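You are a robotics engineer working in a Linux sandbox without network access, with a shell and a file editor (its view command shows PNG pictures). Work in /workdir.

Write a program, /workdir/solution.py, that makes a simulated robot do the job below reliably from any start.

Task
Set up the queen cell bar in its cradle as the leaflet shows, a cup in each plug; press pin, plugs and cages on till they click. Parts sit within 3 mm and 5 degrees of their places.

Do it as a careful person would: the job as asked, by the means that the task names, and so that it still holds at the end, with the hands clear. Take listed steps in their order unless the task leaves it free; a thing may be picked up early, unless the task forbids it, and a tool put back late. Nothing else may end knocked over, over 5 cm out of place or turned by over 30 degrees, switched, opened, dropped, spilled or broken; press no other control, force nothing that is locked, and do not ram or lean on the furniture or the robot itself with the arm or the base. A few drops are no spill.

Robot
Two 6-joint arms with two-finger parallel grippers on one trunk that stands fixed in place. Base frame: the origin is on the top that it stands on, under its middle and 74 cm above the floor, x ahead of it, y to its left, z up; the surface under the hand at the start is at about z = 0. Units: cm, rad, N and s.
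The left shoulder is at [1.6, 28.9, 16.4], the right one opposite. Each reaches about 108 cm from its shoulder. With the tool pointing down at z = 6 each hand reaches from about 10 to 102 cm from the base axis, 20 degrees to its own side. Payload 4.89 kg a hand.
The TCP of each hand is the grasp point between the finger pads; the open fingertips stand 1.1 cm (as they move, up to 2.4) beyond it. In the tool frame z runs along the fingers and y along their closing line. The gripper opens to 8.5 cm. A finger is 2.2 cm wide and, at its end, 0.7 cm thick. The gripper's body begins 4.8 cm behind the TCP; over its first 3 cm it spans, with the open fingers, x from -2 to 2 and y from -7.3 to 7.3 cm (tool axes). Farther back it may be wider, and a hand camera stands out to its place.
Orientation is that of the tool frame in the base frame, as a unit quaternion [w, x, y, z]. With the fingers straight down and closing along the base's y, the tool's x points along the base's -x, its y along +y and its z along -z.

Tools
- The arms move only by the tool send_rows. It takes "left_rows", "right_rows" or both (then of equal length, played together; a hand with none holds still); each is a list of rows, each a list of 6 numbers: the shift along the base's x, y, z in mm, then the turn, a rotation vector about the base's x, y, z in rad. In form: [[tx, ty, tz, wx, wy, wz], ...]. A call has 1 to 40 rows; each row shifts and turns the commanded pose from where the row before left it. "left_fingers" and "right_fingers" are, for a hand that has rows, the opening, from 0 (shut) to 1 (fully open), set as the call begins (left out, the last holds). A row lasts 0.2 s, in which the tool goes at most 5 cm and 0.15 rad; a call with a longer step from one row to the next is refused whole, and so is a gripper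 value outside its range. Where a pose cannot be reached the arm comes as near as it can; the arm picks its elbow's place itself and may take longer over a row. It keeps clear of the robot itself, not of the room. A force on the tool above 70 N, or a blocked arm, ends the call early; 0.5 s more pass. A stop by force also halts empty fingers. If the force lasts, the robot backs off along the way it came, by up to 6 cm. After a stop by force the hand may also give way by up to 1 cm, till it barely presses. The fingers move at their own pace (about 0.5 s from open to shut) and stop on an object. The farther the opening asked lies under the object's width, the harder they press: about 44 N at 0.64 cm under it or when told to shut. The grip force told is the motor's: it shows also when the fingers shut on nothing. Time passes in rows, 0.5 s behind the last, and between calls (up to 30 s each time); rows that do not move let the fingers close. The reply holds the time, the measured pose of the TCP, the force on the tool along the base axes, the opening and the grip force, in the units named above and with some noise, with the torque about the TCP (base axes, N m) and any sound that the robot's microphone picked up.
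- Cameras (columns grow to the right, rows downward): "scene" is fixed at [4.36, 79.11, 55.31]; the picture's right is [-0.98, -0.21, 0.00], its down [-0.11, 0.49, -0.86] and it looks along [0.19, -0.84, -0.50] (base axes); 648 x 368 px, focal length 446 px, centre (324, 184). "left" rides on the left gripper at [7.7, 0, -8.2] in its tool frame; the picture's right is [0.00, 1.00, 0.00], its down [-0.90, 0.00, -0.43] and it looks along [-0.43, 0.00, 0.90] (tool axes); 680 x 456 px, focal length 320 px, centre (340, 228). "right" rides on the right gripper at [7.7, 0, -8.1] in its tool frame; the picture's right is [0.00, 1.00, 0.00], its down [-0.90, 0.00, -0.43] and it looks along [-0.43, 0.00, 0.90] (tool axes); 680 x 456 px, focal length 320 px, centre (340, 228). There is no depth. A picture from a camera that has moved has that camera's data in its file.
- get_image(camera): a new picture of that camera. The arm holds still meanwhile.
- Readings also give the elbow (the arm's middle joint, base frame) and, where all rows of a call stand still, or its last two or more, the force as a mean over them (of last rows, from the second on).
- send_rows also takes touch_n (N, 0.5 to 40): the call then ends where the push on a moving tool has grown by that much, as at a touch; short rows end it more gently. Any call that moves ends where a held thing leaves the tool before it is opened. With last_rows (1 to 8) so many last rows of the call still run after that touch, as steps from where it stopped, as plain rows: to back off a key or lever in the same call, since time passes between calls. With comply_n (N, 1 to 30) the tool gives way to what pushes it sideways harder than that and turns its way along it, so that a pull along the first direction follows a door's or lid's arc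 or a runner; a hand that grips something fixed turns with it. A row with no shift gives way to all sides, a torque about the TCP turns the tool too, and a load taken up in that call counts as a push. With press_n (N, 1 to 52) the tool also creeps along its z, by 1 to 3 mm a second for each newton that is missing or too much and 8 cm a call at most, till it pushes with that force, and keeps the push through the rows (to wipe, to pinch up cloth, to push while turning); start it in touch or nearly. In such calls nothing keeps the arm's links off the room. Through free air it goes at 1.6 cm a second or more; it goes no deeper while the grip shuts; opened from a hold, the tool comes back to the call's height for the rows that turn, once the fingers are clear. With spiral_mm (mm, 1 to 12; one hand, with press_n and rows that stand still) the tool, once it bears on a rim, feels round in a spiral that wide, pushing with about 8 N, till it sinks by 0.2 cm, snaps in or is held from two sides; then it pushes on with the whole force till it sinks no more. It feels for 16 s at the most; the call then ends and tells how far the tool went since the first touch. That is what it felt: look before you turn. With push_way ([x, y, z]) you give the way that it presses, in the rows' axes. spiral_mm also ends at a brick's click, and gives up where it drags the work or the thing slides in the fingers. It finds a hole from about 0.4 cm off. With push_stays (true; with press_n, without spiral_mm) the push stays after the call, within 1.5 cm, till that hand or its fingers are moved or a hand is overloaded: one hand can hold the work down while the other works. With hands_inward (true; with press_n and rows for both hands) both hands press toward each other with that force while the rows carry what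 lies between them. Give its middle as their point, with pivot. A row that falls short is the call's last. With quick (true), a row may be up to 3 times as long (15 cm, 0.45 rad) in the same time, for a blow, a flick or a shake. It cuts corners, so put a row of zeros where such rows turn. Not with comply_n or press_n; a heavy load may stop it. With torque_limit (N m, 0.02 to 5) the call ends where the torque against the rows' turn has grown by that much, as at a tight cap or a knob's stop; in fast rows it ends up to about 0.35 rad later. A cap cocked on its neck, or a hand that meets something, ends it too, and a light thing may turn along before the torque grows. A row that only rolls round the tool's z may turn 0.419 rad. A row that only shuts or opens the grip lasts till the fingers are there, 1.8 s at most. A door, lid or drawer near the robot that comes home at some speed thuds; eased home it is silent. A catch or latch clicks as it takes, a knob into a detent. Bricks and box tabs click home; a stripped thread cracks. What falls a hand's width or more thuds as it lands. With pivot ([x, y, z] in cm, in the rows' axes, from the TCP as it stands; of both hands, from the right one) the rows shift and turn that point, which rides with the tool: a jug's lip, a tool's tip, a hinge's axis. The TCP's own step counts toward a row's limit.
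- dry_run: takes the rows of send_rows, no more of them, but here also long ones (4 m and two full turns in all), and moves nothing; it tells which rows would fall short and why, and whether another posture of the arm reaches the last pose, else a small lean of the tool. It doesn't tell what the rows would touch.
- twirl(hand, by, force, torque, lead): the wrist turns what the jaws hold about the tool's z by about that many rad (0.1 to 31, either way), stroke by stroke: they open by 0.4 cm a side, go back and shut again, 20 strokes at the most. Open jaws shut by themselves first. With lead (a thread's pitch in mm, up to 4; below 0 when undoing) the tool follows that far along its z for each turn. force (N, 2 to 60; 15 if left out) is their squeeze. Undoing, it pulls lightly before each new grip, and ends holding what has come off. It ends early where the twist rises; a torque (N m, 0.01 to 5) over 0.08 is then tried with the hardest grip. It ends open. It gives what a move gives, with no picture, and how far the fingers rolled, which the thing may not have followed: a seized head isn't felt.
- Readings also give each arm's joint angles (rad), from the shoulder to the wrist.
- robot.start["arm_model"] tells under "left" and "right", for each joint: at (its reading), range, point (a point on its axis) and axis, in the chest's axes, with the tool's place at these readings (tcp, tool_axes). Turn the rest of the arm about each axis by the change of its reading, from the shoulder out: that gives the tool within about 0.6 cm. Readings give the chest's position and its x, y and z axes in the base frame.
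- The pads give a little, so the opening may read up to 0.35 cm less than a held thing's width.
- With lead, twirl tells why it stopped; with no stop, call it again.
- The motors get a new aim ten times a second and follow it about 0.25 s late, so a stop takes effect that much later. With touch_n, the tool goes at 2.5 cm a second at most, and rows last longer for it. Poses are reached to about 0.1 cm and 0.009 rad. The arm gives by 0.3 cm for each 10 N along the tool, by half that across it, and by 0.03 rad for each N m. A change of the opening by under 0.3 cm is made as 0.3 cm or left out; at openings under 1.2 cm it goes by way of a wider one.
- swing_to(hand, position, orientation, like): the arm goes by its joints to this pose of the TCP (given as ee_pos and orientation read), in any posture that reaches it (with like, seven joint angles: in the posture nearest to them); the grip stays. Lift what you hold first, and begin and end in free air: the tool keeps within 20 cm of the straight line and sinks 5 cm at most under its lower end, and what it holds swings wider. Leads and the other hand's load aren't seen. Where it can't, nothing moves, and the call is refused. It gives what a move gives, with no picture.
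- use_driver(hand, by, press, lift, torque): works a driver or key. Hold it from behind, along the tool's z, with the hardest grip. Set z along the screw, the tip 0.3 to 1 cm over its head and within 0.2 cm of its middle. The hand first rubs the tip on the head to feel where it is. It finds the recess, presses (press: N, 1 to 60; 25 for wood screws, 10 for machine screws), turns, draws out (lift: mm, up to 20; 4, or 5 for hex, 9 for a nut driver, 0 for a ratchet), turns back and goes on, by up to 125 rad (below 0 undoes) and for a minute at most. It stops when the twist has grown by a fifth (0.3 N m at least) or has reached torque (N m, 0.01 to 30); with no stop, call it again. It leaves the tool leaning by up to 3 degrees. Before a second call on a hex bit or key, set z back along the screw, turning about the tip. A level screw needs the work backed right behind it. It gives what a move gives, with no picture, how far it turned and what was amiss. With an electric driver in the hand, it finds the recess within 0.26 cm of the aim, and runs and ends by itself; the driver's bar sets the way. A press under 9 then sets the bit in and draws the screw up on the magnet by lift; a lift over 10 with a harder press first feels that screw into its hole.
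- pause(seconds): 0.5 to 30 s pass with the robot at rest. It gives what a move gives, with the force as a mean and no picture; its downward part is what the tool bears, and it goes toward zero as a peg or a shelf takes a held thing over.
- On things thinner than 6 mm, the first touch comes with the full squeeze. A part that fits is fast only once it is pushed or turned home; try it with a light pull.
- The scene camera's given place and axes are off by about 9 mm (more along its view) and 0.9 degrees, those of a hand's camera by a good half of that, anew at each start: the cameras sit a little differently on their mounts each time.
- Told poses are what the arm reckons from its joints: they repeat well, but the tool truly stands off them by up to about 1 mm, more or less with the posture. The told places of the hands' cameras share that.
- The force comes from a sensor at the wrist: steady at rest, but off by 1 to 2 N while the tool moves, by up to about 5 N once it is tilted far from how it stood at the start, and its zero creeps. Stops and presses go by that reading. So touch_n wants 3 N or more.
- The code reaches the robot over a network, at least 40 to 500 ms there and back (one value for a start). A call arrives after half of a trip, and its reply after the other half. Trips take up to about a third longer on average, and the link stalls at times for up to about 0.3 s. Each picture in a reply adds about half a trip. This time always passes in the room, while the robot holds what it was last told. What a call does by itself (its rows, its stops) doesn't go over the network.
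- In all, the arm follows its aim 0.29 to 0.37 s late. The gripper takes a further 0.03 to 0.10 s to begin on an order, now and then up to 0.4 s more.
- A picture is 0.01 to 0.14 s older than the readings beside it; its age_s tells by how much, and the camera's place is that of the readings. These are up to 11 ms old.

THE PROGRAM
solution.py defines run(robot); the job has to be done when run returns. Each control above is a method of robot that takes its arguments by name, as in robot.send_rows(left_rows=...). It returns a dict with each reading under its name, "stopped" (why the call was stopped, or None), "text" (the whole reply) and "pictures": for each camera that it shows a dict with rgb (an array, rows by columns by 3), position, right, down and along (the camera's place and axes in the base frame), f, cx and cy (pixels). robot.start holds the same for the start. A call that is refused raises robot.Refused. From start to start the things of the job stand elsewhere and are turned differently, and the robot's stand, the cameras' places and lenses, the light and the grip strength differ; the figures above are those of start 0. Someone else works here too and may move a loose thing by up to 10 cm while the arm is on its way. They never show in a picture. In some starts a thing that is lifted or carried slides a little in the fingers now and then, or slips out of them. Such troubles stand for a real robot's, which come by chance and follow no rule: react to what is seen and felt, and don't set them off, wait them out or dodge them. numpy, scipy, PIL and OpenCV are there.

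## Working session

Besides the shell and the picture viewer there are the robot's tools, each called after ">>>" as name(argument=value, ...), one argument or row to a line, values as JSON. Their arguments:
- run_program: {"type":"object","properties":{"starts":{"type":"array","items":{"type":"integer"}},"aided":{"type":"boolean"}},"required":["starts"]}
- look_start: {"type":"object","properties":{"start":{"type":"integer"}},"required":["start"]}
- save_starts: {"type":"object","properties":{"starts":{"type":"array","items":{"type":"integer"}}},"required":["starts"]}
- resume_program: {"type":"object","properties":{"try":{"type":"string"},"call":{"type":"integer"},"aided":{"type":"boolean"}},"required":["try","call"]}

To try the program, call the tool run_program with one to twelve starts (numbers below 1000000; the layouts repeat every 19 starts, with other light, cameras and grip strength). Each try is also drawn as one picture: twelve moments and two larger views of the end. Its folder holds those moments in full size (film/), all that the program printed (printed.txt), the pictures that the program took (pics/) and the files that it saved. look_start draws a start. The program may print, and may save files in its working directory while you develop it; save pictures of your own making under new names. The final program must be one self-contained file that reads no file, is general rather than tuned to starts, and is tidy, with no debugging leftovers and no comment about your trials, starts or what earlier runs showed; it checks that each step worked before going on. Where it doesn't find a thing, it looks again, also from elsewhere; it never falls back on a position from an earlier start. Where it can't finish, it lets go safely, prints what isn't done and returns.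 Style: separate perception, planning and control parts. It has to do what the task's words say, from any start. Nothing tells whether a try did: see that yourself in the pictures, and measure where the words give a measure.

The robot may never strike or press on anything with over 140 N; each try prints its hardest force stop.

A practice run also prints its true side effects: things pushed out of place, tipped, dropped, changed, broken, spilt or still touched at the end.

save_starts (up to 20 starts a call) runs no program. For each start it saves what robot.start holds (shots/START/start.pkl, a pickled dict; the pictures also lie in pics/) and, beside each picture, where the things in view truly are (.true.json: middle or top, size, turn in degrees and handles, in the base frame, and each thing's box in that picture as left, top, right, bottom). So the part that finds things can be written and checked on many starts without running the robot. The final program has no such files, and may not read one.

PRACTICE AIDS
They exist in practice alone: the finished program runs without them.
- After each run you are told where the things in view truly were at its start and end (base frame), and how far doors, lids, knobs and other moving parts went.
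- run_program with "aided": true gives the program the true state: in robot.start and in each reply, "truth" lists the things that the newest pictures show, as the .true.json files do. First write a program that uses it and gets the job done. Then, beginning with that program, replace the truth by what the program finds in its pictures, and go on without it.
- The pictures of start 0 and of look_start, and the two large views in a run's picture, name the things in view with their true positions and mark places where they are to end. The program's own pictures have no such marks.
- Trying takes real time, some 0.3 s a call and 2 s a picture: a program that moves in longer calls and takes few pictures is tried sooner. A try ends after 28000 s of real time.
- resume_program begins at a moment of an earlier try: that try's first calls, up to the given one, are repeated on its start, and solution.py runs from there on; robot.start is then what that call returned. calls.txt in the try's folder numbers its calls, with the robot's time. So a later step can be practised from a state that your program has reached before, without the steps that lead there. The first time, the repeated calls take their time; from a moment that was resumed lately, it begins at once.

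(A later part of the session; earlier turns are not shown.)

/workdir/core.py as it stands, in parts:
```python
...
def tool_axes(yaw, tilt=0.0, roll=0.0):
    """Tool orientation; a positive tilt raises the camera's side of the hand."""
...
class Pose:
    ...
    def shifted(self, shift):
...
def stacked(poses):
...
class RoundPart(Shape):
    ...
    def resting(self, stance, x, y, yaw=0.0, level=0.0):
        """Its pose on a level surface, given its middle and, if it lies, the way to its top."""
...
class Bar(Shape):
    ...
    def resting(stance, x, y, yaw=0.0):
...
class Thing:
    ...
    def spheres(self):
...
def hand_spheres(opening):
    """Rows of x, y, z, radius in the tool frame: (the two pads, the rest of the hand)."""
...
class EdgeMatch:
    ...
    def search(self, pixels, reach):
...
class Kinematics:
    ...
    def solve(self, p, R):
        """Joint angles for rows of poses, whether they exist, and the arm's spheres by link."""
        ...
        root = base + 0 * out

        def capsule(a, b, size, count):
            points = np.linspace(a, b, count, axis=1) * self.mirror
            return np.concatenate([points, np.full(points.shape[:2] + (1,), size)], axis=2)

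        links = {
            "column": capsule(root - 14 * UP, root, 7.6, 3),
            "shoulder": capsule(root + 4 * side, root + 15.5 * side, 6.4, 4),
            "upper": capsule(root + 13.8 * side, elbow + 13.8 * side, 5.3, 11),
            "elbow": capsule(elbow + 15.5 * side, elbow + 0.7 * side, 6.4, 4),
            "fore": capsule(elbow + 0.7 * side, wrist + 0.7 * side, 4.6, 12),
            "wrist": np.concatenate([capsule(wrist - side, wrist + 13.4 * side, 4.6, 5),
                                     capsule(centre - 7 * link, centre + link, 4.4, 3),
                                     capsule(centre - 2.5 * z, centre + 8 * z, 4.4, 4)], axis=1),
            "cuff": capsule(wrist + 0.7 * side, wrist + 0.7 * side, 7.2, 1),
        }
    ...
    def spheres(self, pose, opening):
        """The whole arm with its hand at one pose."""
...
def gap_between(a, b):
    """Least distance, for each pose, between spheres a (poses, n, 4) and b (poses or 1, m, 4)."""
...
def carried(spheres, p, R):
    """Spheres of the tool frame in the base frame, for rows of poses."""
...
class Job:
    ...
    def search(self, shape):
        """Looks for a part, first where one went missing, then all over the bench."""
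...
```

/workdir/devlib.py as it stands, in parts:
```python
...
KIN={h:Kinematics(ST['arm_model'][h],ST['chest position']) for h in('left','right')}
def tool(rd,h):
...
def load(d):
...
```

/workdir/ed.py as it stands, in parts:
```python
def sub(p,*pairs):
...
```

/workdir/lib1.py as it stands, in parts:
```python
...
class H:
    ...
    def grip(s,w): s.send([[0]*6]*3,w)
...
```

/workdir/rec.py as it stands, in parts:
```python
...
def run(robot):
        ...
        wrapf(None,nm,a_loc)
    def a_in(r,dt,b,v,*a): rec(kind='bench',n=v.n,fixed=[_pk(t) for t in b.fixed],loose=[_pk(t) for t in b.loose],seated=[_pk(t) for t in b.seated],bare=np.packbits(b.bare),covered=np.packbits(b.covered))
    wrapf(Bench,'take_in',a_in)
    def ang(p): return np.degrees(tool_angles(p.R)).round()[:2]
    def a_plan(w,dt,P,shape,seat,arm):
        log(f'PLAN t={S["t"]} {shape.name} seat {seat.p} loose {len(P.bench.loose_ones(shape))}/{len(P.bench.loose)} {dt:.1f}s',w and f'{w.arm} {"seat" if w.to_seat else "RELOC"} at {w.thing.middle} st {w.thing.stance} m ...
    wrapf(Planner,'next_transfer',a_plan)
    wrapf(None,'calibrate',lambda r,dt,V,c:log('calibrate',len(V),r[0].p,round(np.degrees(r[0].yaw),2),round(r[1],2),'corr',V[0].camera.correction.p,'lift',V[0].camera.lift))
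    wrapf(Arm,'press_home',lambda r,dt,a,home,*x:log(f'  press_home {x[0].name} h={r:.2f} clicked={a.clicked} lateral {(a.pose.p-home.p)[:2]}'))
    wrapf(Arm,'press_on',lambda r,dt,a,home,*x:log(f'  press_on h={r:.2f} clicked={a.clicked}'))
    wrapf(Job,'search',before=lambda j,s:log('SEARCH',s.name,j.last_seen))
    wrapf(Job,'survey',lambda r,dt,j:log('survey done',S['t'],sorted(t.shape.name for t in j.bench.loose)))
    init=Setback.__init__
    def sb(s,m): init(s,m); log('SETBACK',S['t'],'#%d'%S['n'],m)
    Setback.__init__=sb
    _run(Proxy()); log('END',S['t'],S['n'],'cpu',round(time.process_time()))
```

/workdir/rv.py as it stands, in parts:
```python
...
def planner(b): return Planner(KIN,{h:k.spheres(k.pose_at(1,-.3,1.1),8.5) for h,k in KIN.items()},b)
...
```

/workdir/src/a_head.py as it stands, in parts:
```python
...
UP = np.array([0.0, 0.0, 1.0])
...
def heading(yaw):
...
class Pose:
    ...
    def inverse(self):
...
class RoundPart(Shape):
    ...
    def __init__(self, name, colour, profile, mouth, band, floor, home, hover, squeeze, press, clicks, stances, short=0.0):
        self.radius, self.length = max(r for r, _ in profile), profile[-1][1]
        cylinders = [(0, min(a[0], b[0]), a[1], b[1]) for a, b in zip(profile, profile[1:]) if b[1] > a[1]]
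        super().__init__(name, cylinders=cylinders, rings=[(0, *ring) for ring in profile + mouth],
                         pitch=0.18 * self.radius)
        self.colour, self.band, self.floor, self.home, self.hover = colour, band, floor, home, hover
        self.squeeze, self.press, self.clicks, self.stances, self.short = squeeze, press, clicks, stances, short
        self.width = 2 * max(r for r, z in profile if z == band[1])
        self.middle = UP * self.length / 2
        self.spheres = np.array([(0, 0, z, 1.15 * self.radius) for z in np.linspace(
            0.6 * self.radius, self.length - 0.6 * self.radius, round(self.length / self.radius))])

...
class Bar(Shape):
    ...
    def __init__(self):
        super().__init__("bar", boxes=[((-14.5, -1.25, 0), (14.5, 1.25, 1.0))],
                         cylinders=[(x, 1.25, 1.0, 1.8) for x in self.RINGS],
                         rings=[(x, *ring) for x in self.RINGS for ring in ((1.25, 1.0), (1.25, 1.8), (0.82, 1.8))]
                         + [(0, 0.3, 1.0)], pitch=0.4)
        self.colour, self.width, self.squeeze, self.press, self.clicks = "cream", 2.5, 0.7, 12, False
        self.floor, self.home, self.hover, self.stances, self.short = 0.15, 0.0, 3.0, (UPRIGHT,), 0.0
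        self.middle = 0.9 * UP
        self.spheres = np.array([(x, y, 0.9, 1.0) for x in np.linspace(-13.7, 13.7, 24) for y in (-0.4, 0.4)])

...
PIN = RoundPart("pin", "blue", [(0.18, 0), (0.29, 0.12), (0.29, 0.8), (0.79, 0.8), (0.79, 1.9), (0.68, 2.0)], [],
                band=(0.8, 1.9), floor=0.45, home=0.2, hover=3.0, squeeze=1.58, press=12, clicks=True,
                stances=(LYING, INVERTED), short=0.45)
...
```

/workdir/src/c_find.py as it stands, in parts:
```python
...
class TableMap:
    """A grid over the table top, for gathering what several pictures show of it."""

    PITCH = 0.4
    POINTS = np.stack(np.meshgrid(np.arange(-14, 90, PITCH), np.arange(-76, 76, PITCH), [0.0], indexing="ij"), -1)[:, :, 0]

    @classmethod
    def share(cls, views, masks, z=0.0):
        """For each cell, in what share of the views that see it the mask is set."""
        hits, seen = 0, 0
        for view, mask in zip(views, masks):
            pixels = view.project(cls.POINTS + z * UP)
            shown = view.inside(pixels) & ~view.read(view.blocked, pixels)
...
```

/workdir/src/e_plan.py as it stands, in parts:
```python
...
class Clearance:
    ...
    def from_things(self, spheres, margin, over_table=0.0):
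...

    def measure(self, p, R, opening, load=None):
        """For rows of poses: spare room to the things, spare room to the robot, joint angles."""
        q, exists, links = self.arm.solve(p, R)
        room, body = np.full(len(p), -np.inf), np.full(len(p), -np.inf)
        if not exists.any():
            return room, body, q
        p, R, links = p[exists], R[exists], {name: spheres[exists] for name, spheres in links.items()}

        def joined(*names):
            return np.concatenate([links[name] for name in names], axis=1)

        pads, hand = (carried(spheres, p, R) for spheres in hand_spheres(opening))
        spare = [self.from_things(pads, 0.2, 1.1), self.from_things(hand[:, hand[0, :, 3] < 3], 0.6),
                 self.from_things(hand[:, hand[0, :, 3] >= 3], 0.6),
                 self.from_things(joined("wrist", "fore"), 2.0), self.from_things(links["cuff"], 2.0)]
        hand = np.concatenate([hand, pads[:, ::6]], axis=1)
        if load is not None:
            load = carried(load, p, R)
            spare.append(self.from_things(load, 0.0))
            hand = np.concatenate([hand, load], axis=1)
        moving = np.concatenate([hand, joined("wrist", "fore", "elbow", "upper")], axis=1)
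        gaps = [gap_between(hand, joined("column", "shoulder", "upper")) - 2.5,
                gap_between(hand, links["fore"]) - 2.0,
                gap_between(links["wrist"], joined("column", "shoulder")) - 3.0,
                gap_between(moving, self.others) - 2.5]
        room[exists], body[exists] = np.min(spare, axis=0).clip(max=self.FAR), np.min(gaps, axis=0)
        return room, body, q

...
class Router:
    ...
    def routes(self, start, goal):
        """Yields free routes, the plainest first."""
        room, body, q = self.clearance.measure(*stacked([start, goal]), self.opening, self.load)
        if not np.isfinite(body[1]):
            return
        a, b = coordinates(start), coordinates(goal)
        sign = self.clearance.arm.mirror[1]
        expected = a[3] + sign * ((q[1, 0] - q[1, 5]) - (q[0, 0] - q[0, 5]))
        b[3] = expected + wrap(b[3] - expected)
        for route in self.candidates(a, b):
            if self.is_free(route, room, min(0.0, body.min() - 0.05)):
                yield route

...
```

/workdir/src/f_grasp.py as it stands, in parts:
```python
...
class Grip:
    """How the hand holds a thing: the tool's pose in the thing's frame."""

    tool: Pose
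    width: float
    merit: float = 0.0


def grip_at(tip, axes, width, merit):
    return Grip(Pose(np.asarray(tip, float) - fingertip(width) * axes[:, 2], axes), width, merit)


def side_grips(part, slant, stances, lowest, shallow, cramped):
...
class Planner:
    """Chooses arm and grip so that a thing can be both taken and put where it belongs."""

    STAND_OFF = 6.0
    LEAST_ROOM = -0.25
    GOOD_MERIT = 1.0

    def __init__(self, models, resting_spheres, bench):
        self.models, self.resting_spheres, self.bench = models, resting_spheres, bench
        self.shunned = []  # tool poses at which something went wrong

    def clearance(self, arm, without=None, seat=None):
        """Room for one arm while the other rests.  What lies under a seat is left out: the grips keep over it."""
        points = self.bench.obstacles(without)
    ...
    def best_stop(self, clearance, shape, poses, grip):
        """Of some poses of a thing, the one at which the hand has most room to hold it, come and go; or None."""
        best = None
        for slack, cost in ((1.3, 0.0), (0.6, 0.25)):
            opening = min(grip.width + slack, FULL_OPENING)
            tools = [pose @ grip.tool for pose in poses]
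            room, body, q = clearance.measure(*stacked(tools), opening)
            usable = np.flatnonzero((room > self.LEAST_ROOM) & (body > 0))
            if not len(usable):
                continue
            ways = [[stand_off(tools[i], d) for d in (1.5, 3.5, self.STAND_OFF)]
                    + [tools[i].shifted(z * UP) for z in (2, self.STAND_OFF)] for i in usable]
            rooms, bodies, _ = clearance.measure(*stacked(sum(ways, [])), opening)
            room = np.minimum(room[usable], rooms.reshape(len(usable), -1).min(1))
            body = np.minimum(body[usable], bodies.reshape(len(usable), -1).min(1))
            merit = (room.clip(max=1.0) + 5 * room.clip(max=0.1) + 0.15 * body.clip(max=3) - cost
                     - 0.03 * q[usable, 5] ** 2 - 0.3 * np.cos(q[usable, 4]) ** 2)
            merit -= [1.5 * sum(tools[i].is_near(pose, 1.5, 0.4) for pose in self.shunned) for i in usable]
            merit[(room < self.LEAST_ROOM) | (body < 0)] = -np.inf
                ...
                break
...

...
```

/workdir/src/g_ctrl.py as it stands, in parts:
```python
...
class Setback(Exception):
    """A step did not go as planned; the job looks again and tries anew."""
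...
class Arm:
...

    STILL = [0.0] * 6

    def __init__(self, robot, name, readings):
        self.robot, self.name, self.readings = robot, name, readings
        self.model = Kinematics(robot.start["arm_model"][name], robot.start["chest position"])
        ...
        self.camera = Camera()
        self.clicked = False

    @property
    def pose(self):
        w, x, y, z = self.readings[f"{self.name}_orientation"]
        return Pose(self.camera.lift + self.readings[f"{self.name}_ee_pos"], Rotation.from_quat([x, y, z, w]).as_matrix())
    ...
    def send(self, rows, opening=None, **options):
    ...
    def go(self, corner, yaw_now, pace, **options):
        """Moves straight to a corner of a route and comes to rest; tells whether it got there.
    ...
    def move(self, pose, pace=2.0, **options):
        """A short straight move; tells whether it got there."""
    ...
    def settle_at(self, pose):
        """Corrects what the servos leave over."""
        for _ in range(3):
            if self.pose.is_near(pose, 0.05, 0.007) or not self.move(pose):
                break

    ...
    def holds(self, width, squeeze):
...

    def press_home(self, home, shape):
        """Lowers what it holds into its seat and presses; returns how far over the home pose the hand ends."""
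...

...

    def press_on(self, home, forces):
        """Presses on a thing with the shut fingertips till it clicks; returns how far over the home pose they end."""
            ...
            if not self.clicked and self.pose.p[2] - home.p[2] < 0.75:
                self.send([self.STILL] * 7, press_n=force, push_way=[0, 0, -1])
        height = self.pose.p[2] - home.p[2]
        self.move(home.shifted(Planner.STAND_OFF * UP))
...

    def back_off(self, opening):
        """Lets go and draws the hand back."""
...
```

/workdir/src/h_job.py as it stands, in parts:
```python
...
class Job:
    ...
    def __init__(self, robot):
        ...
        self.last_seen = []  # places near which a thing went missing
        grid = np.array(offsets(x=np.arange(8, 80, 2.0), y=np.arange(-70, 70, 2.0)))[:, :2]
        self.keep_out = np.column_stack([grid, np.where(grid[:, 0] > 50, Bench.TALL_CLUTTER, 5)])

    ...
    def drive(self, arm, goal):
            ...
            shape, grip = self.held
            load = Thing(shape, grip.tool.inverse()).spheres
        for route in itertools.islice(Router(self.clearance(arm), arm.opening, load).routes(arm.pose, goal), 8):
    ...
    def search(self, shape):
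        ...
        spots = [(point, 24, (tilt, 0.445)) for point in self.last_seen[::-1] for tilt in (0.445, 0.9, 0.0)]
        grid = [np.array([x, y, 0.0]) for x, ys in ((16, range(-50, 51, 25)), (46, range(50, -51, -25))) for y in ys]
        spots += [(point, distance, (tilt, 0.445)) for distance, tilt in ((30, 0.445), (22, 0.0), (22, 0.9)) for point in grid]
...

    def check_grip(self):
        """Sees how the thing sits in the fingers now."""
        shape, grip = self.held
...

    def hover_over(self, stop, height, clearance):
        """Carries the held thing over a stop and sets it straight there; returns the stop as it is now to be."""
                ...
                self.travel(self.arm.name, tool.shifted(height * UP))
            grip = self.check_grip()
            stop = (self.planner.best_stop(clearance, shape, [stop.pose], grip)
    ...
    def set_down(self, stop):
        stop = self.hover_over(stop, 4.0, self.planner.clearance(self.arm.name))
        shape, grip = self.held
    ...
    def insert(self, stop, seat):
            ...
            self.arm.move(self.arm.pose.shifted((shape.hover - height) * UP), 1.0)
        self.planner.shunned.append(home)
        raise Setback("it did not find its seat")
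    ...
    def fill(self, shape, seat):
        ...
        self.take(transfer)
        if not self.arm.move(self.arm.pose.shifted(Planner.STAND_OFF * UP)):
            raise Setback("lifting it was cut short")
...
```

```bash
cd /workdir && cat t11.py; python t11.py | head -120
```

```text
import glob,re,numpy as np,collections
D=collections.defaultdict(list)
for d in sorted(glob.glob('runs/01[678]*')):
    cur=[]
    for l in open(d+'/log.txt'):
        if 'locate_held' in l: name=l.split()[2]; cur=[]
        elif 'send' in l: cur.append(l)
        elif 'press_home' in l:
            sp=[x for x in cur if 'spiral' in x]; pl=[x for x in cur if 'press_n' in x and 'spiral' not in x]
            w=[np.array(re.search(r"touch': \[([^\]]*)",x).group(1).split(','),float) for x in sp if "touch': [" in x]
            D[name].append((len(sp),sum('sank' not in x for x in sp),len(pl),np.hypot(*w[0][:2]) if w else -1,w[0][2] if w else 0))
for k,v in D.items():
    v=np.array(v); s=v[v[:,3]>=0]; print(k,len(v),'spirals',v[:,0].sum(),'unfinished',v[:,1].sum(),'plain',v[:,2].sum(),'lateral',np.percentile(s[:,3],[50,90,100]).round(2) if len(s) else '','sink',np.percentile(s[:,4],[0,50,100]).round(2) if len(s) else '')
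bar 21 spirals 3.0 unfinished 1.0 plain 5.0 lateral [0.1  0.11 0.11] sink [-0.39 -0.38 -0.13]
pin 20 spirals 20.0 unfinished 4.0 plain 3.0 lateral [0.16 0.31 0.33] sink [-0.82 -0.36 -0.13]
plug 68 spirals 68.0 unfinished 0.0 plain 0.0 lateral [0.04 0.15 0.23] sink [-0.95 -0.57 -0.54]
cup 68 spirals 22.0 unfinished 7.0 plain 3.0 lateral [0.21 0.4  0.46] sink [-0.63 -0.14  0.06]
cage 69 spirals 18.0 unfinished 8.0 plain 58.0 lateral [0.2  0.42 0.43] sink [-1.36 -0.16 -0.03]
```

```bash
cd /workdir && cat > t12.py <<'E'
import glob,re,numpy as np,sys
want=sys.argv[1]
for d in sorted(glob.glob('runs/'+(sys.argv[2] if len(sys.argv)>2 else '01[678]')+'*')):
    cur=[]
    for l in open(d+'/log.txt'):
        if 'locate_held' in l: name=l.split()[2]; cur=[]; held=l
        elif 'send' in l: cur.append(l)
        elif 'press_home' in l and name==want:
            h=float(re.search(r'h=(\S+)',l).group(1)); lat=np.array(re.search(r'lateral \[([^\]]*)',l).group(1).split(),float)
            P=[np.array(re.search(r'-> \[([^\]]*)',x).group(1).split(','),float) for x in cur]
            home=P[-1]-np.r_[lat,h]
            s=' '.join(('S' if 'spiral' in x else 'P' if 'press_n' in x else 'T')+('!' if 'snap' in x else '')+('?' if 'spiral' in x and 'sank' not in x and 'snap' not in x else '')+'%.2f/%.2f'%((p-home)[2],np.hypot(*(p-home)[:2])) for x,p in zip(cur,P))
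            print(d[5:],s)
E
python t12.py cup | awk '{print}' | head -80; python t12.py cage; python t12.py bar
```

```text
016_start0 T1.14/0.11 T0.58/0.09 S-0.05/0.13
016_start0 T1.21/0.07 T-0.02/0.03
016_start0 T1.12/0.03 T0.03/0.05
016_start0 T1.16/0.04 T0.00/0.04
017_start1 T1.07/0.09 T0.51/0.06 S-0.03/0.03
017_start1 T1.21/0.08 T-0.02/0.06
017_start1 T1.24/0.03 T0.48/0.03 S0.00/0.23
017_start1 T1.16/0.03 T0.00/0.02
017_start2 T1.23/0.04 T0.50/0.03 S?-0.15/0.09
017_start2 T1.21/0.05 T-0.07/0.08
017_start2 T1.12/0.04 T0.98/0.05 S0.42/0.19 P0.35/0.21 P0.32/0.21 P0.29/0.26
017_start2 T1.17/0.04 T0.01/0.02
017_start3 T1.18/0.02 T-0.01/0.01
017_start3 T1.16/0.06 T0.45/0.01 S0.02/0.34
017_start3 T1.04/0.01 T0.01/0.05
017_start3 T1.19/0.04 T0.00/0.05
017_start4 T1.15/0.03 T0.50/0.05 S-0.09/0.28
017_start4 T1.09/0.06 T-0.02/0.03
017_start4 T1.15/0.06 T-0.03/0.01
017_start4 T1.11/0.03 T-0.03/0.04
017_start5 T1.19/0.01 T0.04/0.02
017_start5 T1.12/0.07 T0.02/0.03
017_start5 T1.16/0.05 T0.01/0.04
017_start5 T1.10/0.04 T-0.02/0.01
017_start9 T1.18/0.07 T-0.02/0.05
017_start9 T1.12/0.03 T-0.03/0.02
017_start9 T1.12/0.05 T0.02/0.04
017_start9 T1.20/0.08 T-0.03/0.02
018_start10 T1.20/0.03 T-0.02/0.06
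018_start10 T1.13/0.04 T-0.02/0.05
018_start10 T1.12/0.05 T0.01/0.05
018_start10 T1.19/0.10 T-0.05/0.01
018_start11 T1.20/0.01 T0.47/0.03 S?-0.17/0.15
018_start11 T1.16/0.02 T0.49/0.01 S-0.02/0.06
018_start11 T1.18/0.06 T0.01/0.01
018_start11 T1.12/0.04 T0.02/0.05
018_start12 T1.13/0.02 T0.02/0.02
018_start12 T1.21/0.09 T0.00/0.02
018_start12 T1.14/0.02 T0.01/0.04
018_start12 T1.18/0.01 T0.46/0.02 S-0.03/0.44
018_start14 T1.22/0.07 T0.00/0.03
018_start14 T1.16/0.05 T0.51/0.04 S-0.01/0.04
018_start14 T1.12/0.03 T0.46/0.01 S?-0.17/0.08
018_start14 T1.17/0.04 T-0.03/0.03
018_start15 T1.27/0.11 T0.01/0.08
018_start15 T1.18/0.04 T0.51/0.04 S0.03/0.45
018_start15 T1.24/0.04 T0.59/0.09 S-0.01/0.04
018_start15 T1.10/0.02 T0.50/0.04 S-0.02/0.09
018_start16 T1.19/0.04 T0.49/0.05 S?-0.07/0.21
018_start16 T1.17/0.04 T-0.02/0.04
018_start16 T1.15/0.09 T-0.04/0.02
018_start16 T1.13/0.01 T0.00/0.04
018_start18 T1.25/0.05 T-0.02/0.05
018_start18 T1.09/0.04 T-0.02/0.04
018_start18 T1.18/0.03 T-0.02/0.04
018_start18 T1.19/0.04 T0.01/0.02
018_start27 T1.14/0.03 T0.48/0.03 S-0.06/0.23
018_start27 T1.20/0.07 T-0.03/0.05
018_start27 T1.23/0.04 T-0.01/0.06
018_start27 T1.09/0.03 T0.50/0.03 S?-0.12/0.13
018_start6 T1.16/0.10 T-0.03/0.02
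018_start6 T1.10/0.08 T0.52/0.02 S-0.02/0.01
018_start6 T1.23/0.02 T0.00/0.05
018_start6 T1.13/0.01 T0.46/0.03 S?-0.06/0.25
018_start7 T1.24/0.03 T0.48/0.05 S-0.01/0.46
018_start7 T1.19/0.05 T0.01/0.06
018_start7 T1.13/0.07 T-0.02/0.10
018_start7 T1.18/0.05 T0.44/0.01 S?-0.11/0.21
016_start0 T1.22/0.06 T0.10/0.01 S!-0.03/0.28
016_start0 T1.14/0.04 T0.15/0.03 S?0.08/0.40 S?-0.01/0.09 S?-0.10/0.36
016_start0 T0.57/1.20 T-0.42/1.18 S?-0.49/0.77 S?-0.58/1.09 S?-0.67/1.47 T-0.63/1.49 T1.02/0.03 T-0.05/0.06 T-0.05/0.04 T-0.04/0.04 T-0.03/0.04 S!-0.24/0.27
016_start0 T1.19/0.14 T0.68/0.05 S!-0.13/0.27
016_start0 T1.17/0.14 T0.15/0.04 S!-0.05/0.14
017_start1 T1.22/0.06 T0.03/0.03 P!-0.16/0.05
017_start1 T1.15/0.01 T0.07/0.03 P!-0.23/0.02
017_start1 T1.13/0.09 T0.12/0.04 P!-0.13/0.04
017_start1 T1.08/0.01 T0.01/0.04 P!-0.14/0.01
017_start2 T1.18/0.01 T0.04/0.05 P!-0.18/0.02
017_start2 T1.14/0.06 T0.73/0.05 S!-0.51/0.05
017_start2 T1.16/0.10 T0.72/0.05 S!-0.64/0.06
017_start2 T1.15/0.02 T0.12/0.04 P!-0.21/0.10
017_start3 T1.16/0.02 T0.17/0.05 P!-0.01/0.10
017_start3 T1.16/0.05 T0.19/0.04 P!0.02/0.14
017_start3 T1.11/0.04 T0.01/0.03 P!-0.15/0.09
017_start3 T1.21/0.03 T-0.01/0.04 P!-0.16/0.04
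017_start4 T1.17/0.06 T0.04/0.02 P!-0.35/0.03
017_start4 T1.19/0.00 T-0.04/0.01 P!-0.61/0.08
017_start4 T1.12/0.08 T0.03/0.04 P!-0.29/0.09
017_start4 T1.08/0.04 T0.78/0.06 S!-0.14/0.18
017_start5 T1.16/0.06 T0.16/0.04 P!0.00/0.09
017_start5 T1.15/0.11 T0.00/0.04 P!-0.14/0.09
017_start5 T1.06/0.05 T0.04/0.01 P!-0.09/0.07
017_start5 T1.14/0.04 T0.03/0.06 P!-0.15/0.10
017_start9 T1.15/0.07 T0.56/0.06 S?-0.22/0.21 P!-0.45/0.23
017_start9 T1.20/0.06 T0.07/0.03 P!-0.14/0.09
017_start9 T1.12/0.10 T0.12/0.05 P!-0.43/0.08
017_start9 T1.19/0.09 T-0.04/0.03 P!-0.20/0.06
018_start10 T1.15/0.17 T-0.08/0.03 P!-0.43/0.10
018_start10 T1.21/0.04 T-0.08/0.04 P!-0.55/0.15
018_start10 T1.14/0.05 T0.61/0.01 S!-0.31/0.18
018_start10 T1.25/0.08 T0.06/0.06 P!-0.38/0.05
018_start11 T1.12/0.07 T-0.03/0.01 P!-0.48/0.04
018_start11 T1.22/0.03 T0.17/0.01 P!-0.09/0.08
018_start11 T1.08/0.06 T0.72/0.03 S!-0.50/0.10
018_start11 T1.18/0.15 T0.14/0.04 P!-0.04/0.08
018_start12 T1.11/0.04 T0.76/0.10 S!-0.09/0.07
018_start12 T1.12/0.04 T-0.06/0.06 P!-0.20/0.06
018_start12 T1.14/0.05 T-0.02/0.04 P!-0.19/0.11
018_start12 T1.18/0.05 T0.13/0.05 P!-0.02/0.09
018_start14 T1.09/0.05 T0.05/0.03 P!-0.08/0.06
018_start14 T1.12/0.07 T-0.01/0.04 P!-0.16/0.09
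018_start14 T1.19/0.07 T0.09/0.05 P!-0.05/0.06
018_start14 T1.13/0.01 T0.06/0.01 P!-0.09/0.06
018_start15 T1.16/0.09 T-0.01/0.03 P!-0.45/0.10
018_start15 T1.23/0.10 T0.12/0.04 P!-0.28/0.04
018_start15 T1.08/0.04 T0.14/0.02 P!-0.39/0.04
018_start15 T1.18/0.01 T0.20/0.05 P!-0.64/0.04
018_start16 T1.20/0.11 T0.10/0.07 P!-0.07/0.14
018_start16 T1.20/0.03 T0.21/0.08 P!0.01/0.10
018_start16 T1.12/0.08 T0.10/0.01 P!-0.08/0.04
018_start16 T1.26/0.06 T0.08/0.03 P!-0.05/0.06
018_start18 T1.19/0.06 T0.14/0.04 P!-0.04/0.06
018_start18 T1.21/0.06 T0.04/0.04 P!-0.31/0.05
018_start18 T1.22/0.05 T0.14/0.06 P!-0.17/0.03
018_start18 T1.20/0.03 T0.06/0.08 P!-0.10/0.05
018_start27 T1.14/0.12 T0.03/0.04 P!-0.16/0.04
018_start27 T1.23/0.06 T0.19/0.05 P!-0.01/0.07
018_start27 T1.23/0.00 T0.03/0.02 P!-0.11/0.08
018_start27 T1.17/0.05 T0.25/0.02 P!0.11/0.05
018_start6 T1.15/0.01 T0.13/0.01 P!-0.06/0.05
018_start6 T1.15/0.05 T0.18/0.00 P!0.04/0.06
018_start6 T1.21/0.05 T0.13/0.01 P!-0.02/0.03
018_start6 T1.24/0.04 T0.05/0.02 P!-0.10/0.05
018_start7 T1.13/0.01 T0.08/0.01 P!-0.43/0.13
018_start7 T1.08/0.02 T0.63/0.04 S?-0.09/0.36 P!-0.64/0.27
018_start7 T1.15/0.03 T0.01/0.01 P!-0.13/0.08
018_start7 T1.14/0.04 T0.21/0.02 P!0.00/0.13
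016_start0 T1.19/0.04 T0.71/0.06 S?-0.15/0.12
017_start1 T1.15/0.02 T0.01/0.06
017_start2 T1.17/0.04 T0.00/0.02
017_start3 T1.14/0.01 T0.37/0.04 S-0.04/0.09
017_start4 T1.13/0.10 T-0.01/0.04
017_start5 T1.23/0.04 T-0.01/0.05
017_start6 T1.22/0.06 T0.00/0.02
017_start7 T1.18/0.04 T0.34/0.01 P-0.03/0.02
017_start9 T1.17/0.07 T-0.01/0.05
018_start10 T1.20/0.04 T0.23/0.05 P0.22/0.04 P0.22/0.05
018_start11 T1.15/0.08 T0.33/0.04 P-0.02/0.02
018_start12 T1.16/0.04 T-0.02/0.02
018_start13 T1.16/0.09 T0.29/0.02 P-0.08/0.03
018_start14 T1.18/0.04 T-0.02/0.02
018_start15 T1.07/0.01 T0.04/0.08
018_start16 T1.11/0.09 T0.00/0.01
018_start17 T1.16/0.05 T-0.03/0.06
018_start18 T1.23/0.05 T0.00/0.01
018_start27 T1.17/0.03 T-0.01/0.06
018_start6 T1.15/0.06 T0.00/0.07
018_start7 T1.15/0.03 T0.64/0.00 S-0.07/0.09
```

```bash
cd /workdir && cat > t13.py <<'E'
import glob,re,numpy as np,sys
R=[]
for d in sorted(glob.glob('runs/01[678]*')):
    cur=[]
    for l in open(d+'/log.txt'):
        if 'locate_held' in l: name=l.split()[2]; cur=[]
        elif 'send' in l: cur.append(l)
        elif 'press_home' in l:
            F=[np.array(re.search(r'F \[([^\]]*)',x).group(1).split(','),float) for x in cur]
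            R.append(F[0][2])
            for x,f in zip(cur,F):
                if 'press_n' in x and 'spiral' not in x: print(d[5:],name,re.search(r"press_n': ([\d.]+)",x).group(1),'free',F[0][2],'end',f[2],'snap' in x)
print(np.percentile(R,[0,5,50,95,100]))
E
python t13.py | awk 'NR%3==0 || /bar|pin|cup|\[/' ; grep -n "send_rows" runs/019_start17/calls.txt | sed -n '126,134p' | cut -c1-300; ls runs/019_start17
```

```text
017_start1 cage 25.0 free 2.2 end 21.8 True
017_start2 cup 6.0 free 0.8 end 7.1 False
017_start2 cup 7.800000000000001 free 0.8 end 7.8 False
017_start2 cup 9.600000000000001 free 0.8 end 9.6 False
017_start2 cage 25.0 free 0.7 end 18.7 True
017_start3 cage 25.0 free -0.6 end 25.1 True
017_start4 cage 25.0 free 0.3 end 18.5 True
017_start5 cage 25.0 free 1.8 end 25.7 True
017_start7 bar 12.0 free -0.4 end 10.3 False
017_start7 pin 25.0 free -1.4 end 25.0 False
017_start7 pin 32.5 free -1.4 end 31.5 False
017_start7 pin 40.0 free -1.4 end 41.4 False
017_start9 cage 25.0 free -0.1 end 19.1 True
018_start10 bar 12.0 free 0.3 end 12.8 False
018_start10 bar 15.600000000000001 free 0.3 end 15.1 False
018_start10 cage 25.0 free -0.2 end 19.2 True
018_start11 bar 12.0 free -0.1 end 12.1 False
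018_start11 cage 25.0 free 0.4 end 21.3 True
018_start12 cage 25.0 free 0.8 end 25.7 True
018_start13 bar 12.0 free 0.0 end 12.5 False
018_start14 cage 25.0 free 0.4 end 25.8 True
018_start14 cage 25.0 free 0.6 end 25.1 True
018_start15 cage 25.0 free 2.1 end 19.9 True
018_start16 cage 25.0 free -1.9 end 26.1 True
018_start18 cage 25.0 free 0.2 end 22.6 True
018_start18 cage 25.0 free 1.2 end 24.4 True
018_start27 cage 25.0 free -0.2 end 24.1 True
018_start6 cage 25.0 free 2.7 end 25.0 True
018_start7 cage 25.0 free -2.0 end 18.2 True
018_start7 cage 25.0 free -1.1 end 24.3 True
[-2.5  -1.1   0.25  1.6   4.2 ]
178:178 280.3 s send_rows
179:179 282.0 s send_rows
180:180 283.2 s send_rows
181:181 284.4 s send_rows
182:182 285.7 s send_rows
183:183 287.4 s send_rows
184:184 289.8 s send_rows
185:185 291.5 s send_rows
186:186 293.0 s send_rows
calls.txt
film
film.png
log.txt
printed.txt
solution.py
```

```bash
cd /workdir && grep -l "left the fingers" runs/01[678]*/log.txt; grep -n -B8 -A4 "leant" runs/018_start12/log.txt | cut -c1-420 | head -50; grep -c leant runs/01[678]*/log.txt | grep -v ":0"; cat devlib.py | head -60
```

```text
192-  locate_resting #67 cage off [-0.  0. -0.  0. -0. -0.] sup 0.75 shown 1.00 0.1s err [ 0.07  0.12 -0.  ] true [17.0, -51.1, 1.5] yaw -118.0 tilt 91 
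193-SETBACK 806.3 #67 it lies otherwise than planned for
194-PLAN t=806.3 cage seat [ 32.5  -25.45   3.6 ] loose 1/1 9.6s right RELOC at [ 17.07 -50.98   1.5 ] st 0 m=2.85 g=-0.37 w=2.86 pick [-117.   60.] 1.50 o=4.2 place [90. 60.] 1.73 o=4.2
195-  locate_resting #68 cage off [-0. -0. -0.  0. -0.  0.] sup 0.75 shown 1.00 0.1s err [ 0.07  0.11 -0.  ] true [17.0, -51.1, 1.5] yaw -118.0 tilt 91 
196-    send 822.0 right {'touch_n': 6} -> [14.96, -55.2, 2.67] F [-0.3, -1.4, -1.1] w 4.12 0.1 {} 
197-    send 827.5 right {'touch_n': 5} -> [15.34, -54.51, 2.26] F [-0.4, -1.2, -0.4] w 4.12 0.0 {} 
198-    send 828.8 right {'touch_n': 5} -> [15.36, -54.41, 2.25] F [-0.4, -0.9, -0.7] w 4.12 0.2 {} 
199-    send 830.4 right {'right_fingers': 0.25411764705882356} -> [15.34, -54.42, 2.25] F [-0.7, -0.8, -0.1] w 2.88 38.2 {} 
200:    send 832.3 right {} -> [15.28, -54.54, 8.15] F [-1.9, -4.7, -6.1] w 2.88 38.2 {'the right upper arm leant on something, up to 6 N': ''} 
201:    send 835.2 right {} -> [25.3, -63.63, 13.38] F [-0.2, 0.1, -0.9] w 2.88 38.1 {'the right upper arm leant on something, up to 6 N': ''} 
202-  locate_held #69 cage off [-0.1   0.01  0.05  0.   -0.26 -0.  ] sup 0.75 shown 1.00 0.4s err [-0.06 -0.1  -0.2 ] true [22.1, -11.8, 5.0] yaw -82.0 tilt 75 GUESS err [-0.06 -0.16  0.52] 
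203-SETBACK 846.9 #69 it cannot be put there as it is held
204-  locate_held #70 cage off [-0.05  0.07  0.02 -0.   -0.    0.  ] sup 0.74 shown 1.00 0.4s err [ 0.08  0.15 -0.18] true [26.0, -0.1, 7.8] yaw -134.0 tilt 0 GUESS err [ 0.09  0.06 -0.18] 
205-    send 857.6 right {'touch_n': 3} -> [25.7, -0.23, 7.55] F [-0.1, 0.1, 0.5] w 2.88 37.9 {} stopped in row 9 (right hand): the force on the tool changed by as much as was asked; the commanded pose now l
runs/018_start12/log.txt:2
import pickle,glob,sys,time,json,os
sys.path.insert(0,'/workdir')
from core import *
from mont import mont
np.set_printoptions(suppress=True,linewidth=170,precision=3)
ST=pickle.load(open('/workdir/shots/0/start.pkl','rb'))
KIN={h:Kinematics(ST['arm_model'][h],ST['chest position']) for h in('left','right')}
def tool(rd,h):
    w,x,y,z=rd[h+'_orientation']; return Pose(np.array(rd[h+'_ee_pos'],float),Rotation.from_quat([x,y,z,w]).as_matrix())
def mkview(s,cams):
    h=s['hand']; o='left' if h=='right' else 'right'; rd=s['read']; t=tool(rd,h)
    sph=np.vstack([np.concatenate(list(KIN[h].solve(*stacked([t]))[2].values()),1)[0],KIN[o].spheres(tool(rd,o),rd[o+'_opening'])])
    v=View(s['pic'],cams[h],t,min(8.5,max(0,rd[h+'_opening'])),sph); v.rgb=s['pic']['rgb']; v.tag=s.get('tag'); v.hand=h; v.truth=s.get('truth'); return v
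def load(d):
    cams={h:Camera() for h in KIN}
    return [mkview(s,cams) for s in pickle.load(open(d+'/shots.pkl','rb'))],cams
def bgr(v): return v.rgb[:,:,::-1].copy()
def outline(im,m,col):
    cv2.drawContours(im,cv2.findContours(m.astype(np.uint8),cv2.RETR_LIST,cv2.CHAIN_APPROX_NONE)[0],-1,col,1); return im
def classes(v):
    im=np.zeros(v.size+(3,),np.uint8)
    for k,c in dict(table=(90,110,60),blue=(255,0,0),orange=(0,140,255),brown=(20,40,130),cream=(200,240,255),dark=(0,0,0)).items(): im[v.colours[k]]=c
    return outline(im,v.blocked,(255,0,255))
def zoom(v,things,c=None,w=50,s=3,cols=((0,255,255),(255,0,255),(0,255,0))):
    if c is None: c=v.project(things[0].middle)
    x0,y0=int(c[0]-w),int(c[1]-w)
    im=cv2.warpAffine(bgr(v),np.float32([[s,0,(.5-x0)*s-.5],[0,s,(.5-y0)*s-.5]]),(int(2*w*s),int(2*w*s)),flags=cv2.INTER_CUBIC)
    for t,col in zip(things,list(cols)*9):
        P,_=t.shape.edges(t.pose.inverse().apply(v.pose.p))
        for p in v.project(t.pose.apply(P)): cv2.circle(im,(int((p[0]-x0+.5)*s),int((p[1]-y0+.5)*s)),1,col,-1)
    return im
_=0
NAMES={'cell bar':BAR,'cell cup':CUP,'cup plug':PLUG,'queen cage':CAGE,'year pin':PIN}
def setup(d):
    V,cams=load(d); S=[v for v in V if v.tag=='survey']; c=find_cradle(S); ps=[]
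    for h in cams: ps.append(calibrate([v for v in V if v.tag=='cal' and v.hand==h],c)[0])
    c=level_pose(*(ps[0].p+ps[1].p)/2,(ps[0].yaw+ps[1].yaw)/2)
    return V,S,cams,c
```

```bash
cd /workdir && cat > t14.py <<'E'
from devlib import *
K=KIN['right']
def rep(p,yaw,tilt,op=2.9):
    P=Pose(np.array(p,float),tool_axes(np.radians(yaw),np.radians(tilt)))
    pp,R=stacked([P]); q,ex,L=K.solve(pp,R)
    pads,hand=(carried(s,pp,R) for s in hand_spheres(op))
    print(p,'q',q[0],ex, 'centre',P.p-24.2*P.axis)
    for a in ('column','shoulder','upper','elbow'):
        print('  ',a,'hand %.1f'%gap_between(hand,L[a])[0],'wrist %.1f'%gap_between(L['wrist'],L[a])[0],'cuff %.1f'%gap_between(L['cuff'],L[a])[0],'fore %.1f'%gap_between(L['fore'],L[a])[0])
rep((15.34,-54.42,2.25),-117,60); rep((15.28,-54.54,8.15),-117,60); rep((25.3,-63.63,13.38),-117,60)
E
python t14.py; grep -n "send_rows" runs/018_start12/calls.txt | awk '$2>825 && $2<850'
```

```text
(15.34, -54.42, 2.25) q [-2.022  0.147  2.551  1.652  1.554  0.01 ] [ True] centre [  5.825 -73.094  14.35 ]
   column hand 5.0 wrist 11.8 cuff 9.2 fore 11.5
   shoulder hand 2.8 wrist 11.3 cuff 10.6 fore 12.9
   upper hand 3.8 wrist 12.0 cuff 13.0 fore 3.2
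   elbow hand 35.7 wrist 28.2 cuff 25.6 fore -11.0
(15.28, -54.54, 8.15) q [-2.022 -0.051  2.49   1.392  1.554  0.01 ] [ True] centre [  5.765 -73.214  20.25 ]
   column hand 5.0 wrist 13.2 cuff 11.5 fore 13.6
   shoulder hand 3.3 wrist 10.5 cuff 12.9 fore 15.0
   upper hand 4.0 wrist 11.6 cuff 14.7 fore 3.2
   elbow hand 32.3 wrist 28.2 cuff 25.6 fore -11.0
(25.3, -63.63, 13.38) q [-1.662  0.084  2.171  1.24   1.244  0.197] [ True] centre [ 15.785 -82.304  25.48 ]
   column hand 17.8 wrist 24.8 cuff 23.4 fore 22.9
   shoulder hand 12.7 wrist 22.4 cuff 24.8 fore 24.2
   upper hand 14.1 wrist 22.5 cuff 22.4 fore 3.2
   elbow hand 30.4 wrist 28.2 cuff 25.6 fore -11.0
461:461 825.7 s send_rows
462:462 827.5 s send_rows
463:463 828.8 s send_rows
464:464 830.4 s send_rows
465:465 832.3 s send_rows
467:467 835.2 s send_rows
468:468 839.4 s send_rows
469:469 844.5 s send_rows
470:470 846.9 s send_rows
```

```bash
cd /workdir && cat >> t14.py <<'E'
print(K.base)
P=Pose(np.array((15.28,-54.54,8.15)),tool_axes(np.radians(-117),np.radians(60))); pp,R=stacked([P]); q,ex,L=K.solve(pp,R)
pads,hand=(carried(s,pp,R) for s in hand_spheres(2.9))
print(L['shoulder'][0],L['upper'][0,:3]); 
for i,h in enumerate(hand[0]):
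    g=gap_between(h[None,None],np.concatenate([L['shoulder'],L['upper']],1))[0]
    if g<6: print(hand_spheres(2.9)[1][i],h,g)
cage=CAGE.resting(LYING,17.07,-50.98,np.radians(-118)).shifted(6*UP); print(gap_between(Thing(CAGE,cage).spheres[None],np.concatenate([L['shoulder'],L['upper']],1)))
E
python t14.py | tail -22; ls runs/018_start12/film runs/018_start12/pics | head -30; python - <<'E'
import pickle,glob
for f in sorted(glob.glob('/workdir/shots/*/start.pkl'))[:20]:
    s=pickle.load(open(f,'rb')); print(f.split('/')[-2], s['arm_model']['right']['point'][0], s['chest position'])
E
```

```text
 [ 13.058 -45.429  16.41    6.4  ]
 [ 16.507 -47.102  16.41    6.4  ]
 [ 19.955 -48.776  16.41    6.4  ]] [[ 18.426 -48.034  16.41    5.3  ]
 [ 18.52  -47.84   20.655   5.3  ]
 [ 18.613 -47.647  24.899   5.3  ]]
[-0.5    2.95  -2.476  1.5  ] [ 16.821 -58.013   8.955   1.5  ] 4.376984369224662
[ 0.5    2.95  -2.476  1.5  ] [ 17.048 -57.567   9.821   1.5  ] 3.464809542004323
[-0.5    3.9   -4.118  1.5  ] [ 17.023 -59.711   9.776   1.5  ] 5.222064349737778
[ 0.5    3.9   -4.118  1.5  ] [ 17.25  -59.265  10.642   1.5  ] 4.372861260623209
[ 0.5    4.85  -5.759  1.5  ] [ 17.451 -60.963  11.462   1.5  ] 5.489525128291069
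[ 0.   2.6 -6.9  2.2] [ 14.884 -61.045  11.6     2.2  ] 5.520452868157678
[-0.5   -2.95  -2.476  1.5  ] [ 11.564 -55.334   8.955   1.5  ] 4.2558477591080255
[ 0.5   -2.95  -2.476  1.5  ] [ 11.791 -54.889   9.821   1.5  ] 3.3371746312908357
[-0.5   -3.9   -4.118  1.5  ] [ 10.073 -56.169   9.776   1.5  ] 5.046807983778999
[ 0.5   -3.9   -4.118  1.5  ] [ 10.3   -55.724  10.642   1.5  ] 4.1883950928300795
[-0.5   -4.85  -5.759  1.5  ] [  8.581 -57.005  10.596   1.5  ] 5.80508545172186
[ 0.5   -4.85  -5.759  1.5  ] [  8.808 -56.559  11.462   1.5  ] 5.000144744078753
[ 0.5 -5.8 -7.4  1.5] [  7.316 -57.394  12.283   1.5  ] 5.99813374986236
[ 0.  -2.6 -6.9  2.2] [ 10.251 -58.684  11.6     2.2  ] 5.414469116374187
[ 0.   0.  -6.9  2.2] [ 12.567 -59.864  11.6     2.2  ] 5.566210333786399
[ 8.4  0.  -9.6  2.3] [ 13.412 -58.205  20.225   2.3  ] 3.394848765243916
[0.932]
runs/018_start12/film:
00_0s.png
01_34s.png
02_58s.png
03_103s.png
04_160s.png
05_202s.png
06_290s.png
07_361s.png
08_499s.png
09_700s.png
10_778s.png
11_903s.png

runs/018_start12/pics:
000_left.json
000_left.png
000_right.json
000_right.png
000_scene.json
000_scene.png
013_left.json
013_left.png
017_left.json
017_left.png
020_left.json
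020_left.png
024_left.json
024_left.png
030_right.json
0 [6.0, -42.0, 0.0] [0.01, -0.01, 16.41]
1 [6.0, -42.0, 0.0] [-0.0, 0.01, 16.41]
10 [6.0, -42.0, 0.0] [0.0, 0.01, 16.4]
11 [6.0, -42.0, 0.0] [0.0, 0.0, 16.4]
12 [6.0, -42.0, 0.0] [-0.0, 0.0, 16.39]
13 [6.0, -42.0, 0.0] [0.0, 0.01, 16.4]
14 [6.0, -42.0, 0.0] [-0.02, -0.0, 16.39]
15 [6.0, -42.0, 0.0] [-0.0, 0.0, 16.4]
16 [6.0, -42.0, 0.0] [0.01, -0.01, 16.4]
17 [6.0, -42.0, 0.0] [0.0, -0.0, 16.4]
18 [6.0, -42.0, 0.0] [-0.0, 0.02, 16.41]
2 [6.0, -42.0, 0.0] [-0.02, -0.0, 16.4]
3 [6.0, -42.0, 0.0] [0.0, -0.01, 16.4]
4 [6.0, -42.0, 0.0] [-0.0, 0.02, 16.4]
5 [6.0, -42.0, 0.0] [0.01, 0.0, 16.39]
6 [6.0, -42.0, 0.0] [0.0, 0.0, 16.4]
7 [6.0, -42.0, 0.0] [-0.0, 0.0, 16.39]
9 [6.0, -42.0, 0.0] [-0.01, -0.01, 16.4]
```

```bash
cd /workdir && cat > e1.py <<'E'
from ed import sub
sub('src/g_ctrl.py',
('''    STILL = [0.0] * 6
''','''    STILL = [0.0] * 6
    TAPS = [radius * heading(2 * np.pi * (i + 0.5) / count) for radius, count in ((0, 1), (0.17, 6), (0.33, 11))
            for i in range(count)]
'''),
('''        self.clicked = False

    @property
    def pose''','''        self.clicked = False
        self.force_zero = 0.0

    @property
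    def pose'''),
(('    def press_home(','    def press_on('),'''    def tare(self):
        """Notes what the force sensor reads in free air."""
        self.force_zero = self.send([self.STILL] * 3)[f"{self.name}_ft_force"][2]

    def bear_down(self, force, rows=8, **options):
        """Pushes straight down; returns the level at which the hand ends."""
        self.send([self.STILL] * rows, press_n=max(1.0, force + self.force_zero), push_way=[0, 0, -1], **options)
        return self.pose.p[2]

    def tap(self, home, rim):
        """Hops over the rim's level to a spot and bears on it lightly; returns the level at which the hand ends."""
        self.move(self.pose.shifted((rim + 0.5 - self.pose.p[2]) * UP))
        self.move(home.shifted((rim + 0.5 - home.p[2]) * UP))
        self.move(home.shifted((rim - 0.3 - home.p[2]) * UP), 0.1, touch_n=3)
        return self.bear_down(4)

    def tap_in(self, home, shape):
        """Finds a narrow seat by light taps round the aim, then presses; tells whether the thing went in."""
        if not shape.short and self.bear_down(shape.press) < home.p[2] + 0.25:
            return True
        rim = self.tap(home.shifted((0.45, 0, 0)), self.pose.p[2] + 0.1)
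        for shift in self.TAPS:
            level = self.tap(home.shifted(shift), rim)
            rim = max(rim, level)
            if level < rim - 0.1 and self.bear_down(shape.press) < rim - 0.27:
                return True
        return False

    def spiral_in(self, home, shape):
        """Finds a seat by a spiral on its rim, then presses; tells whether the thing went in."""
        width = self.opening
        for share, spiral in ((1.0, 3), (1.0, 0), (1.3, 5), (1.3, 0)):
            touch = self.pose
            height = touch.p[2] - home.p[2]
            if self.clicked or not shape.clicks and height < 0.1 or self.opening < width - 0.25:
                break
            if spiral and height > 0.35:
                level = self.bear_down(share * shape.press, 3, spiral_mm=spiral)
                if not self.clicked and level > touch.p[2] - 0.2:
                    self.move(touch)
            elif not spiral and height < 1.0:
                self.bear_down(share * shape.press)
        return self.clicked or self.pose.p[2] < home.p[2] + 0.55

    def press_home(self, home, shape):
        """Lowers what it holds into its seat and presses; tells whether it is in far enough to be let go."""
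        self.clicked = False
        self.tare()
        entry = home.shifted(1.15 * UP)
        if self.move(entry, 0.5, touch_n=4):
            self.settle_at(entry)
            self.move(home.shifted(-0.2 * UP), 0.15, touch_n=4)
        if self.pose.p[2] > home.p[2] + 1.9:
            return False
        return self.tap_in(home, shape) if shape.is_slender else self.spiral_in(home, shape)

'''),
('''        self.clicked = False
        self.move(home.shifted(1.5 * UP), 1.0, touch_n=4)''','''        self.clicked = False
        self.tare()
        self.move(home.shifted(1.5 * UP), 1.0, touch_n=4)'''),
('''                self.send([self.STILL] * 7, press_n=force, push_way=[0, 0, -1])
''','''                self.bear_down(force)
'''))
sub('src/a_head.py',
('''        self.middle = UP * self.length / 2
''','''        self.middle = UP * self.length / 2
        self.is_slender = profile[0][0] < 0.5
'''),
('''        self.middle = 0.9 * UP
''','''        self.middle, self.is_slender = 0.9 * UP, False
'''),
('squeeze=1.58, press=12','squeeze=1.58, press=17'))
sub('src/h_job.py',
('''    def check_grip(self):
        """Sees how the thing sits in the fingers now."""''','''    def check_grip(self, tolerance):
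        """Sees how the thing sits in the fingers now; a slide within the tolerance is left to the touch."""'''),
('> 0.22:','> tolerance:'),
('def hover_over(self, stop, height, clearance):','def hover_over(self, stop, height, clearance, tolerance=0.35):'),
('grip = self.check_grip()','grip = self.check_grip(tolerance)'),
(('''        for _ in range(3):
            stop = self.hover_over(stop, shape.hover''','''        self.planner.shunned.append(home)'''),'''        for tolerance in (0.35, 0.12, 0.12):
            stop = self.hover_over(stop, shape.hover, clearance, tolerance)
            home = (stop.pose @ self.held[1].tool).shifted(-shape.short * UP)
            is_in = self.arm.press_home(home, shape)
            if not self.arm.holds(self.held[1].width, shape.squeeze):
                raise Setback("it left the fingers")
            if is_in:
                self.arm.back_off(stop.opening)
                self.held = None
                return self.arm.clicked
            self.arm.move(self.arm.pose.shifted((home.p[2] + shape.hover - self.arm.pose.p[2]) * UP), 1.0)
'''),
('self.arm.pose.shifted(Planner.STAND_OFF * UP)):','self.arm.pose.shifted(Planner.LIFT * UP)):'),
('stop = self.hover_over(stop, 4.0, self','stop = self.hover_over(stop, Planner.LIFT, self'),
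('((16, range(-50, 51, 25)), (46, range(50, -51, -25)))','((20, range(-66, 67, 26)), (46, range(66, -67, -26)))'),
('y=np.arange(-70, 70, 2.0)','y=np.arange(-84, 84, 2.0)'))
sub('src/c_find.py',('np.arange(-76, 76, PITCH)','np.arange(-90, 90, PITCH)'))
sub('src/e_plan.py',
('''    def measure(self, p, R, opening, load=None):
        """For rows of poses: spare room to the things, spare room to the robot, joint angles."""''','''    def measure(self, p, R, opening, load=None, is_aloft=True):
        """For rows of poses: spare room to the things, spare room to the robot, joint angles.

        A load that is not aloft may touch the things.
        """'''),
('''            spare.append(self.from_things(load, 0.0))
            hand = np.concatenate([hand, load], axis=1)''','''            spare += [self.from_things(load, 0.0)] if is_aloft else []
            hand = np.concatenate([hand, load + (0, 0, 0, 0.6)], axis=1)'''),
('if not np.isfinite(body[1]):','if body[1] < -0.7:'))
sub('src/f_grasp.py',
('''    STAND_OFF = 6.0
''','''    STAND_OFF = 6.0
    LIFT = 4.0
'''),
('''            rooms, bodies, _ = clearance.measure(*stacked(sum(ways, [])), opening)
''','''            rooms, bodies, _ = clearance.measure(*stacked(sum(ways, [])), opening)
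            lifted = clearance.measure(*stacked([way[-1] for way in ways]), opening, grip.load(shape), False)[1]
'''),
('for z in (2, self.STAND_OFF)]','for z in (2, self.LIFT)]'),
('''            body = np.minimum(body[usable], bodies.reshape(len(usable), -1).min(1))''','''            body = np.min([body[usable], bodies.reshape(len(usable), -1).min(1), lifted], axis=0)'''),
('''    merit: float = 0.0

''','''    merit: float = 0.0

    def load(self, shape):
        """The held thing's spheres in the tool frame."""
        return Thing(shape, self.tool.inverse()).spheres

'''))
sub('src/h_job.py',('load = Thing(shape, grip.tool.inverse()).spheres','load = grip.load(shape)'))
sub('rec.py',("h={r:.2f} clicked={a.clicked} lateral","ok={r} h={a.pose.p[2]-home.p[2]:.2f} clicked={a.clicked} lateral"))
E
python e1.py && python build.py rec.py && cat t9.py
```

```text
from rv import *
for r,n in (('017_start6',23),('017_start9',21),('017_start7',22),('017_start1',21),('017_start3',22),('017_start5',22)):
    R=Run(r); b=R.bench(n); P=planner(b); b.seated=[Thing(BAR,b.cradle@level_pose(0,0,2.6))]; b.loose=[t for t in b.loose if t.shape is not BAR]
    t=time.time(); w=P.next_transfer(PIN,b.open_seats(PIN)[0],'left'); ang=lambda p:np.degrees(tool_angles(p.R)).round()[:2]
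    print(r,round(time.time()-t,1),w and f'{w.arm} {w.to_seat} m={w.merit:.2f} g={w.grip.merit:.2f} w={w.grip.width} pick {ang(w.pick.pose@w.grip.tool)} {w.pick.merit:.2f} o={w.pick.opening:.1f} place {ang(w.place.pose@w.grip.tool)} {w.place.merit:.2f}',len(P.pressing_poses(Thing(PIN,b.open_seats(PIN)[0]),'left')))
R=Run('017_start9'); b=R.bench(21); v=R.view(22); old=b.loose_ones(PIN)[0]; new=R.bench(22).loose_ones(PIN)[0]
for t in (old,new): s=locate_resting(v,t,b.hidden(v)); print(t.middle,t.pose.axis,s.thing.middle,s.support)
```

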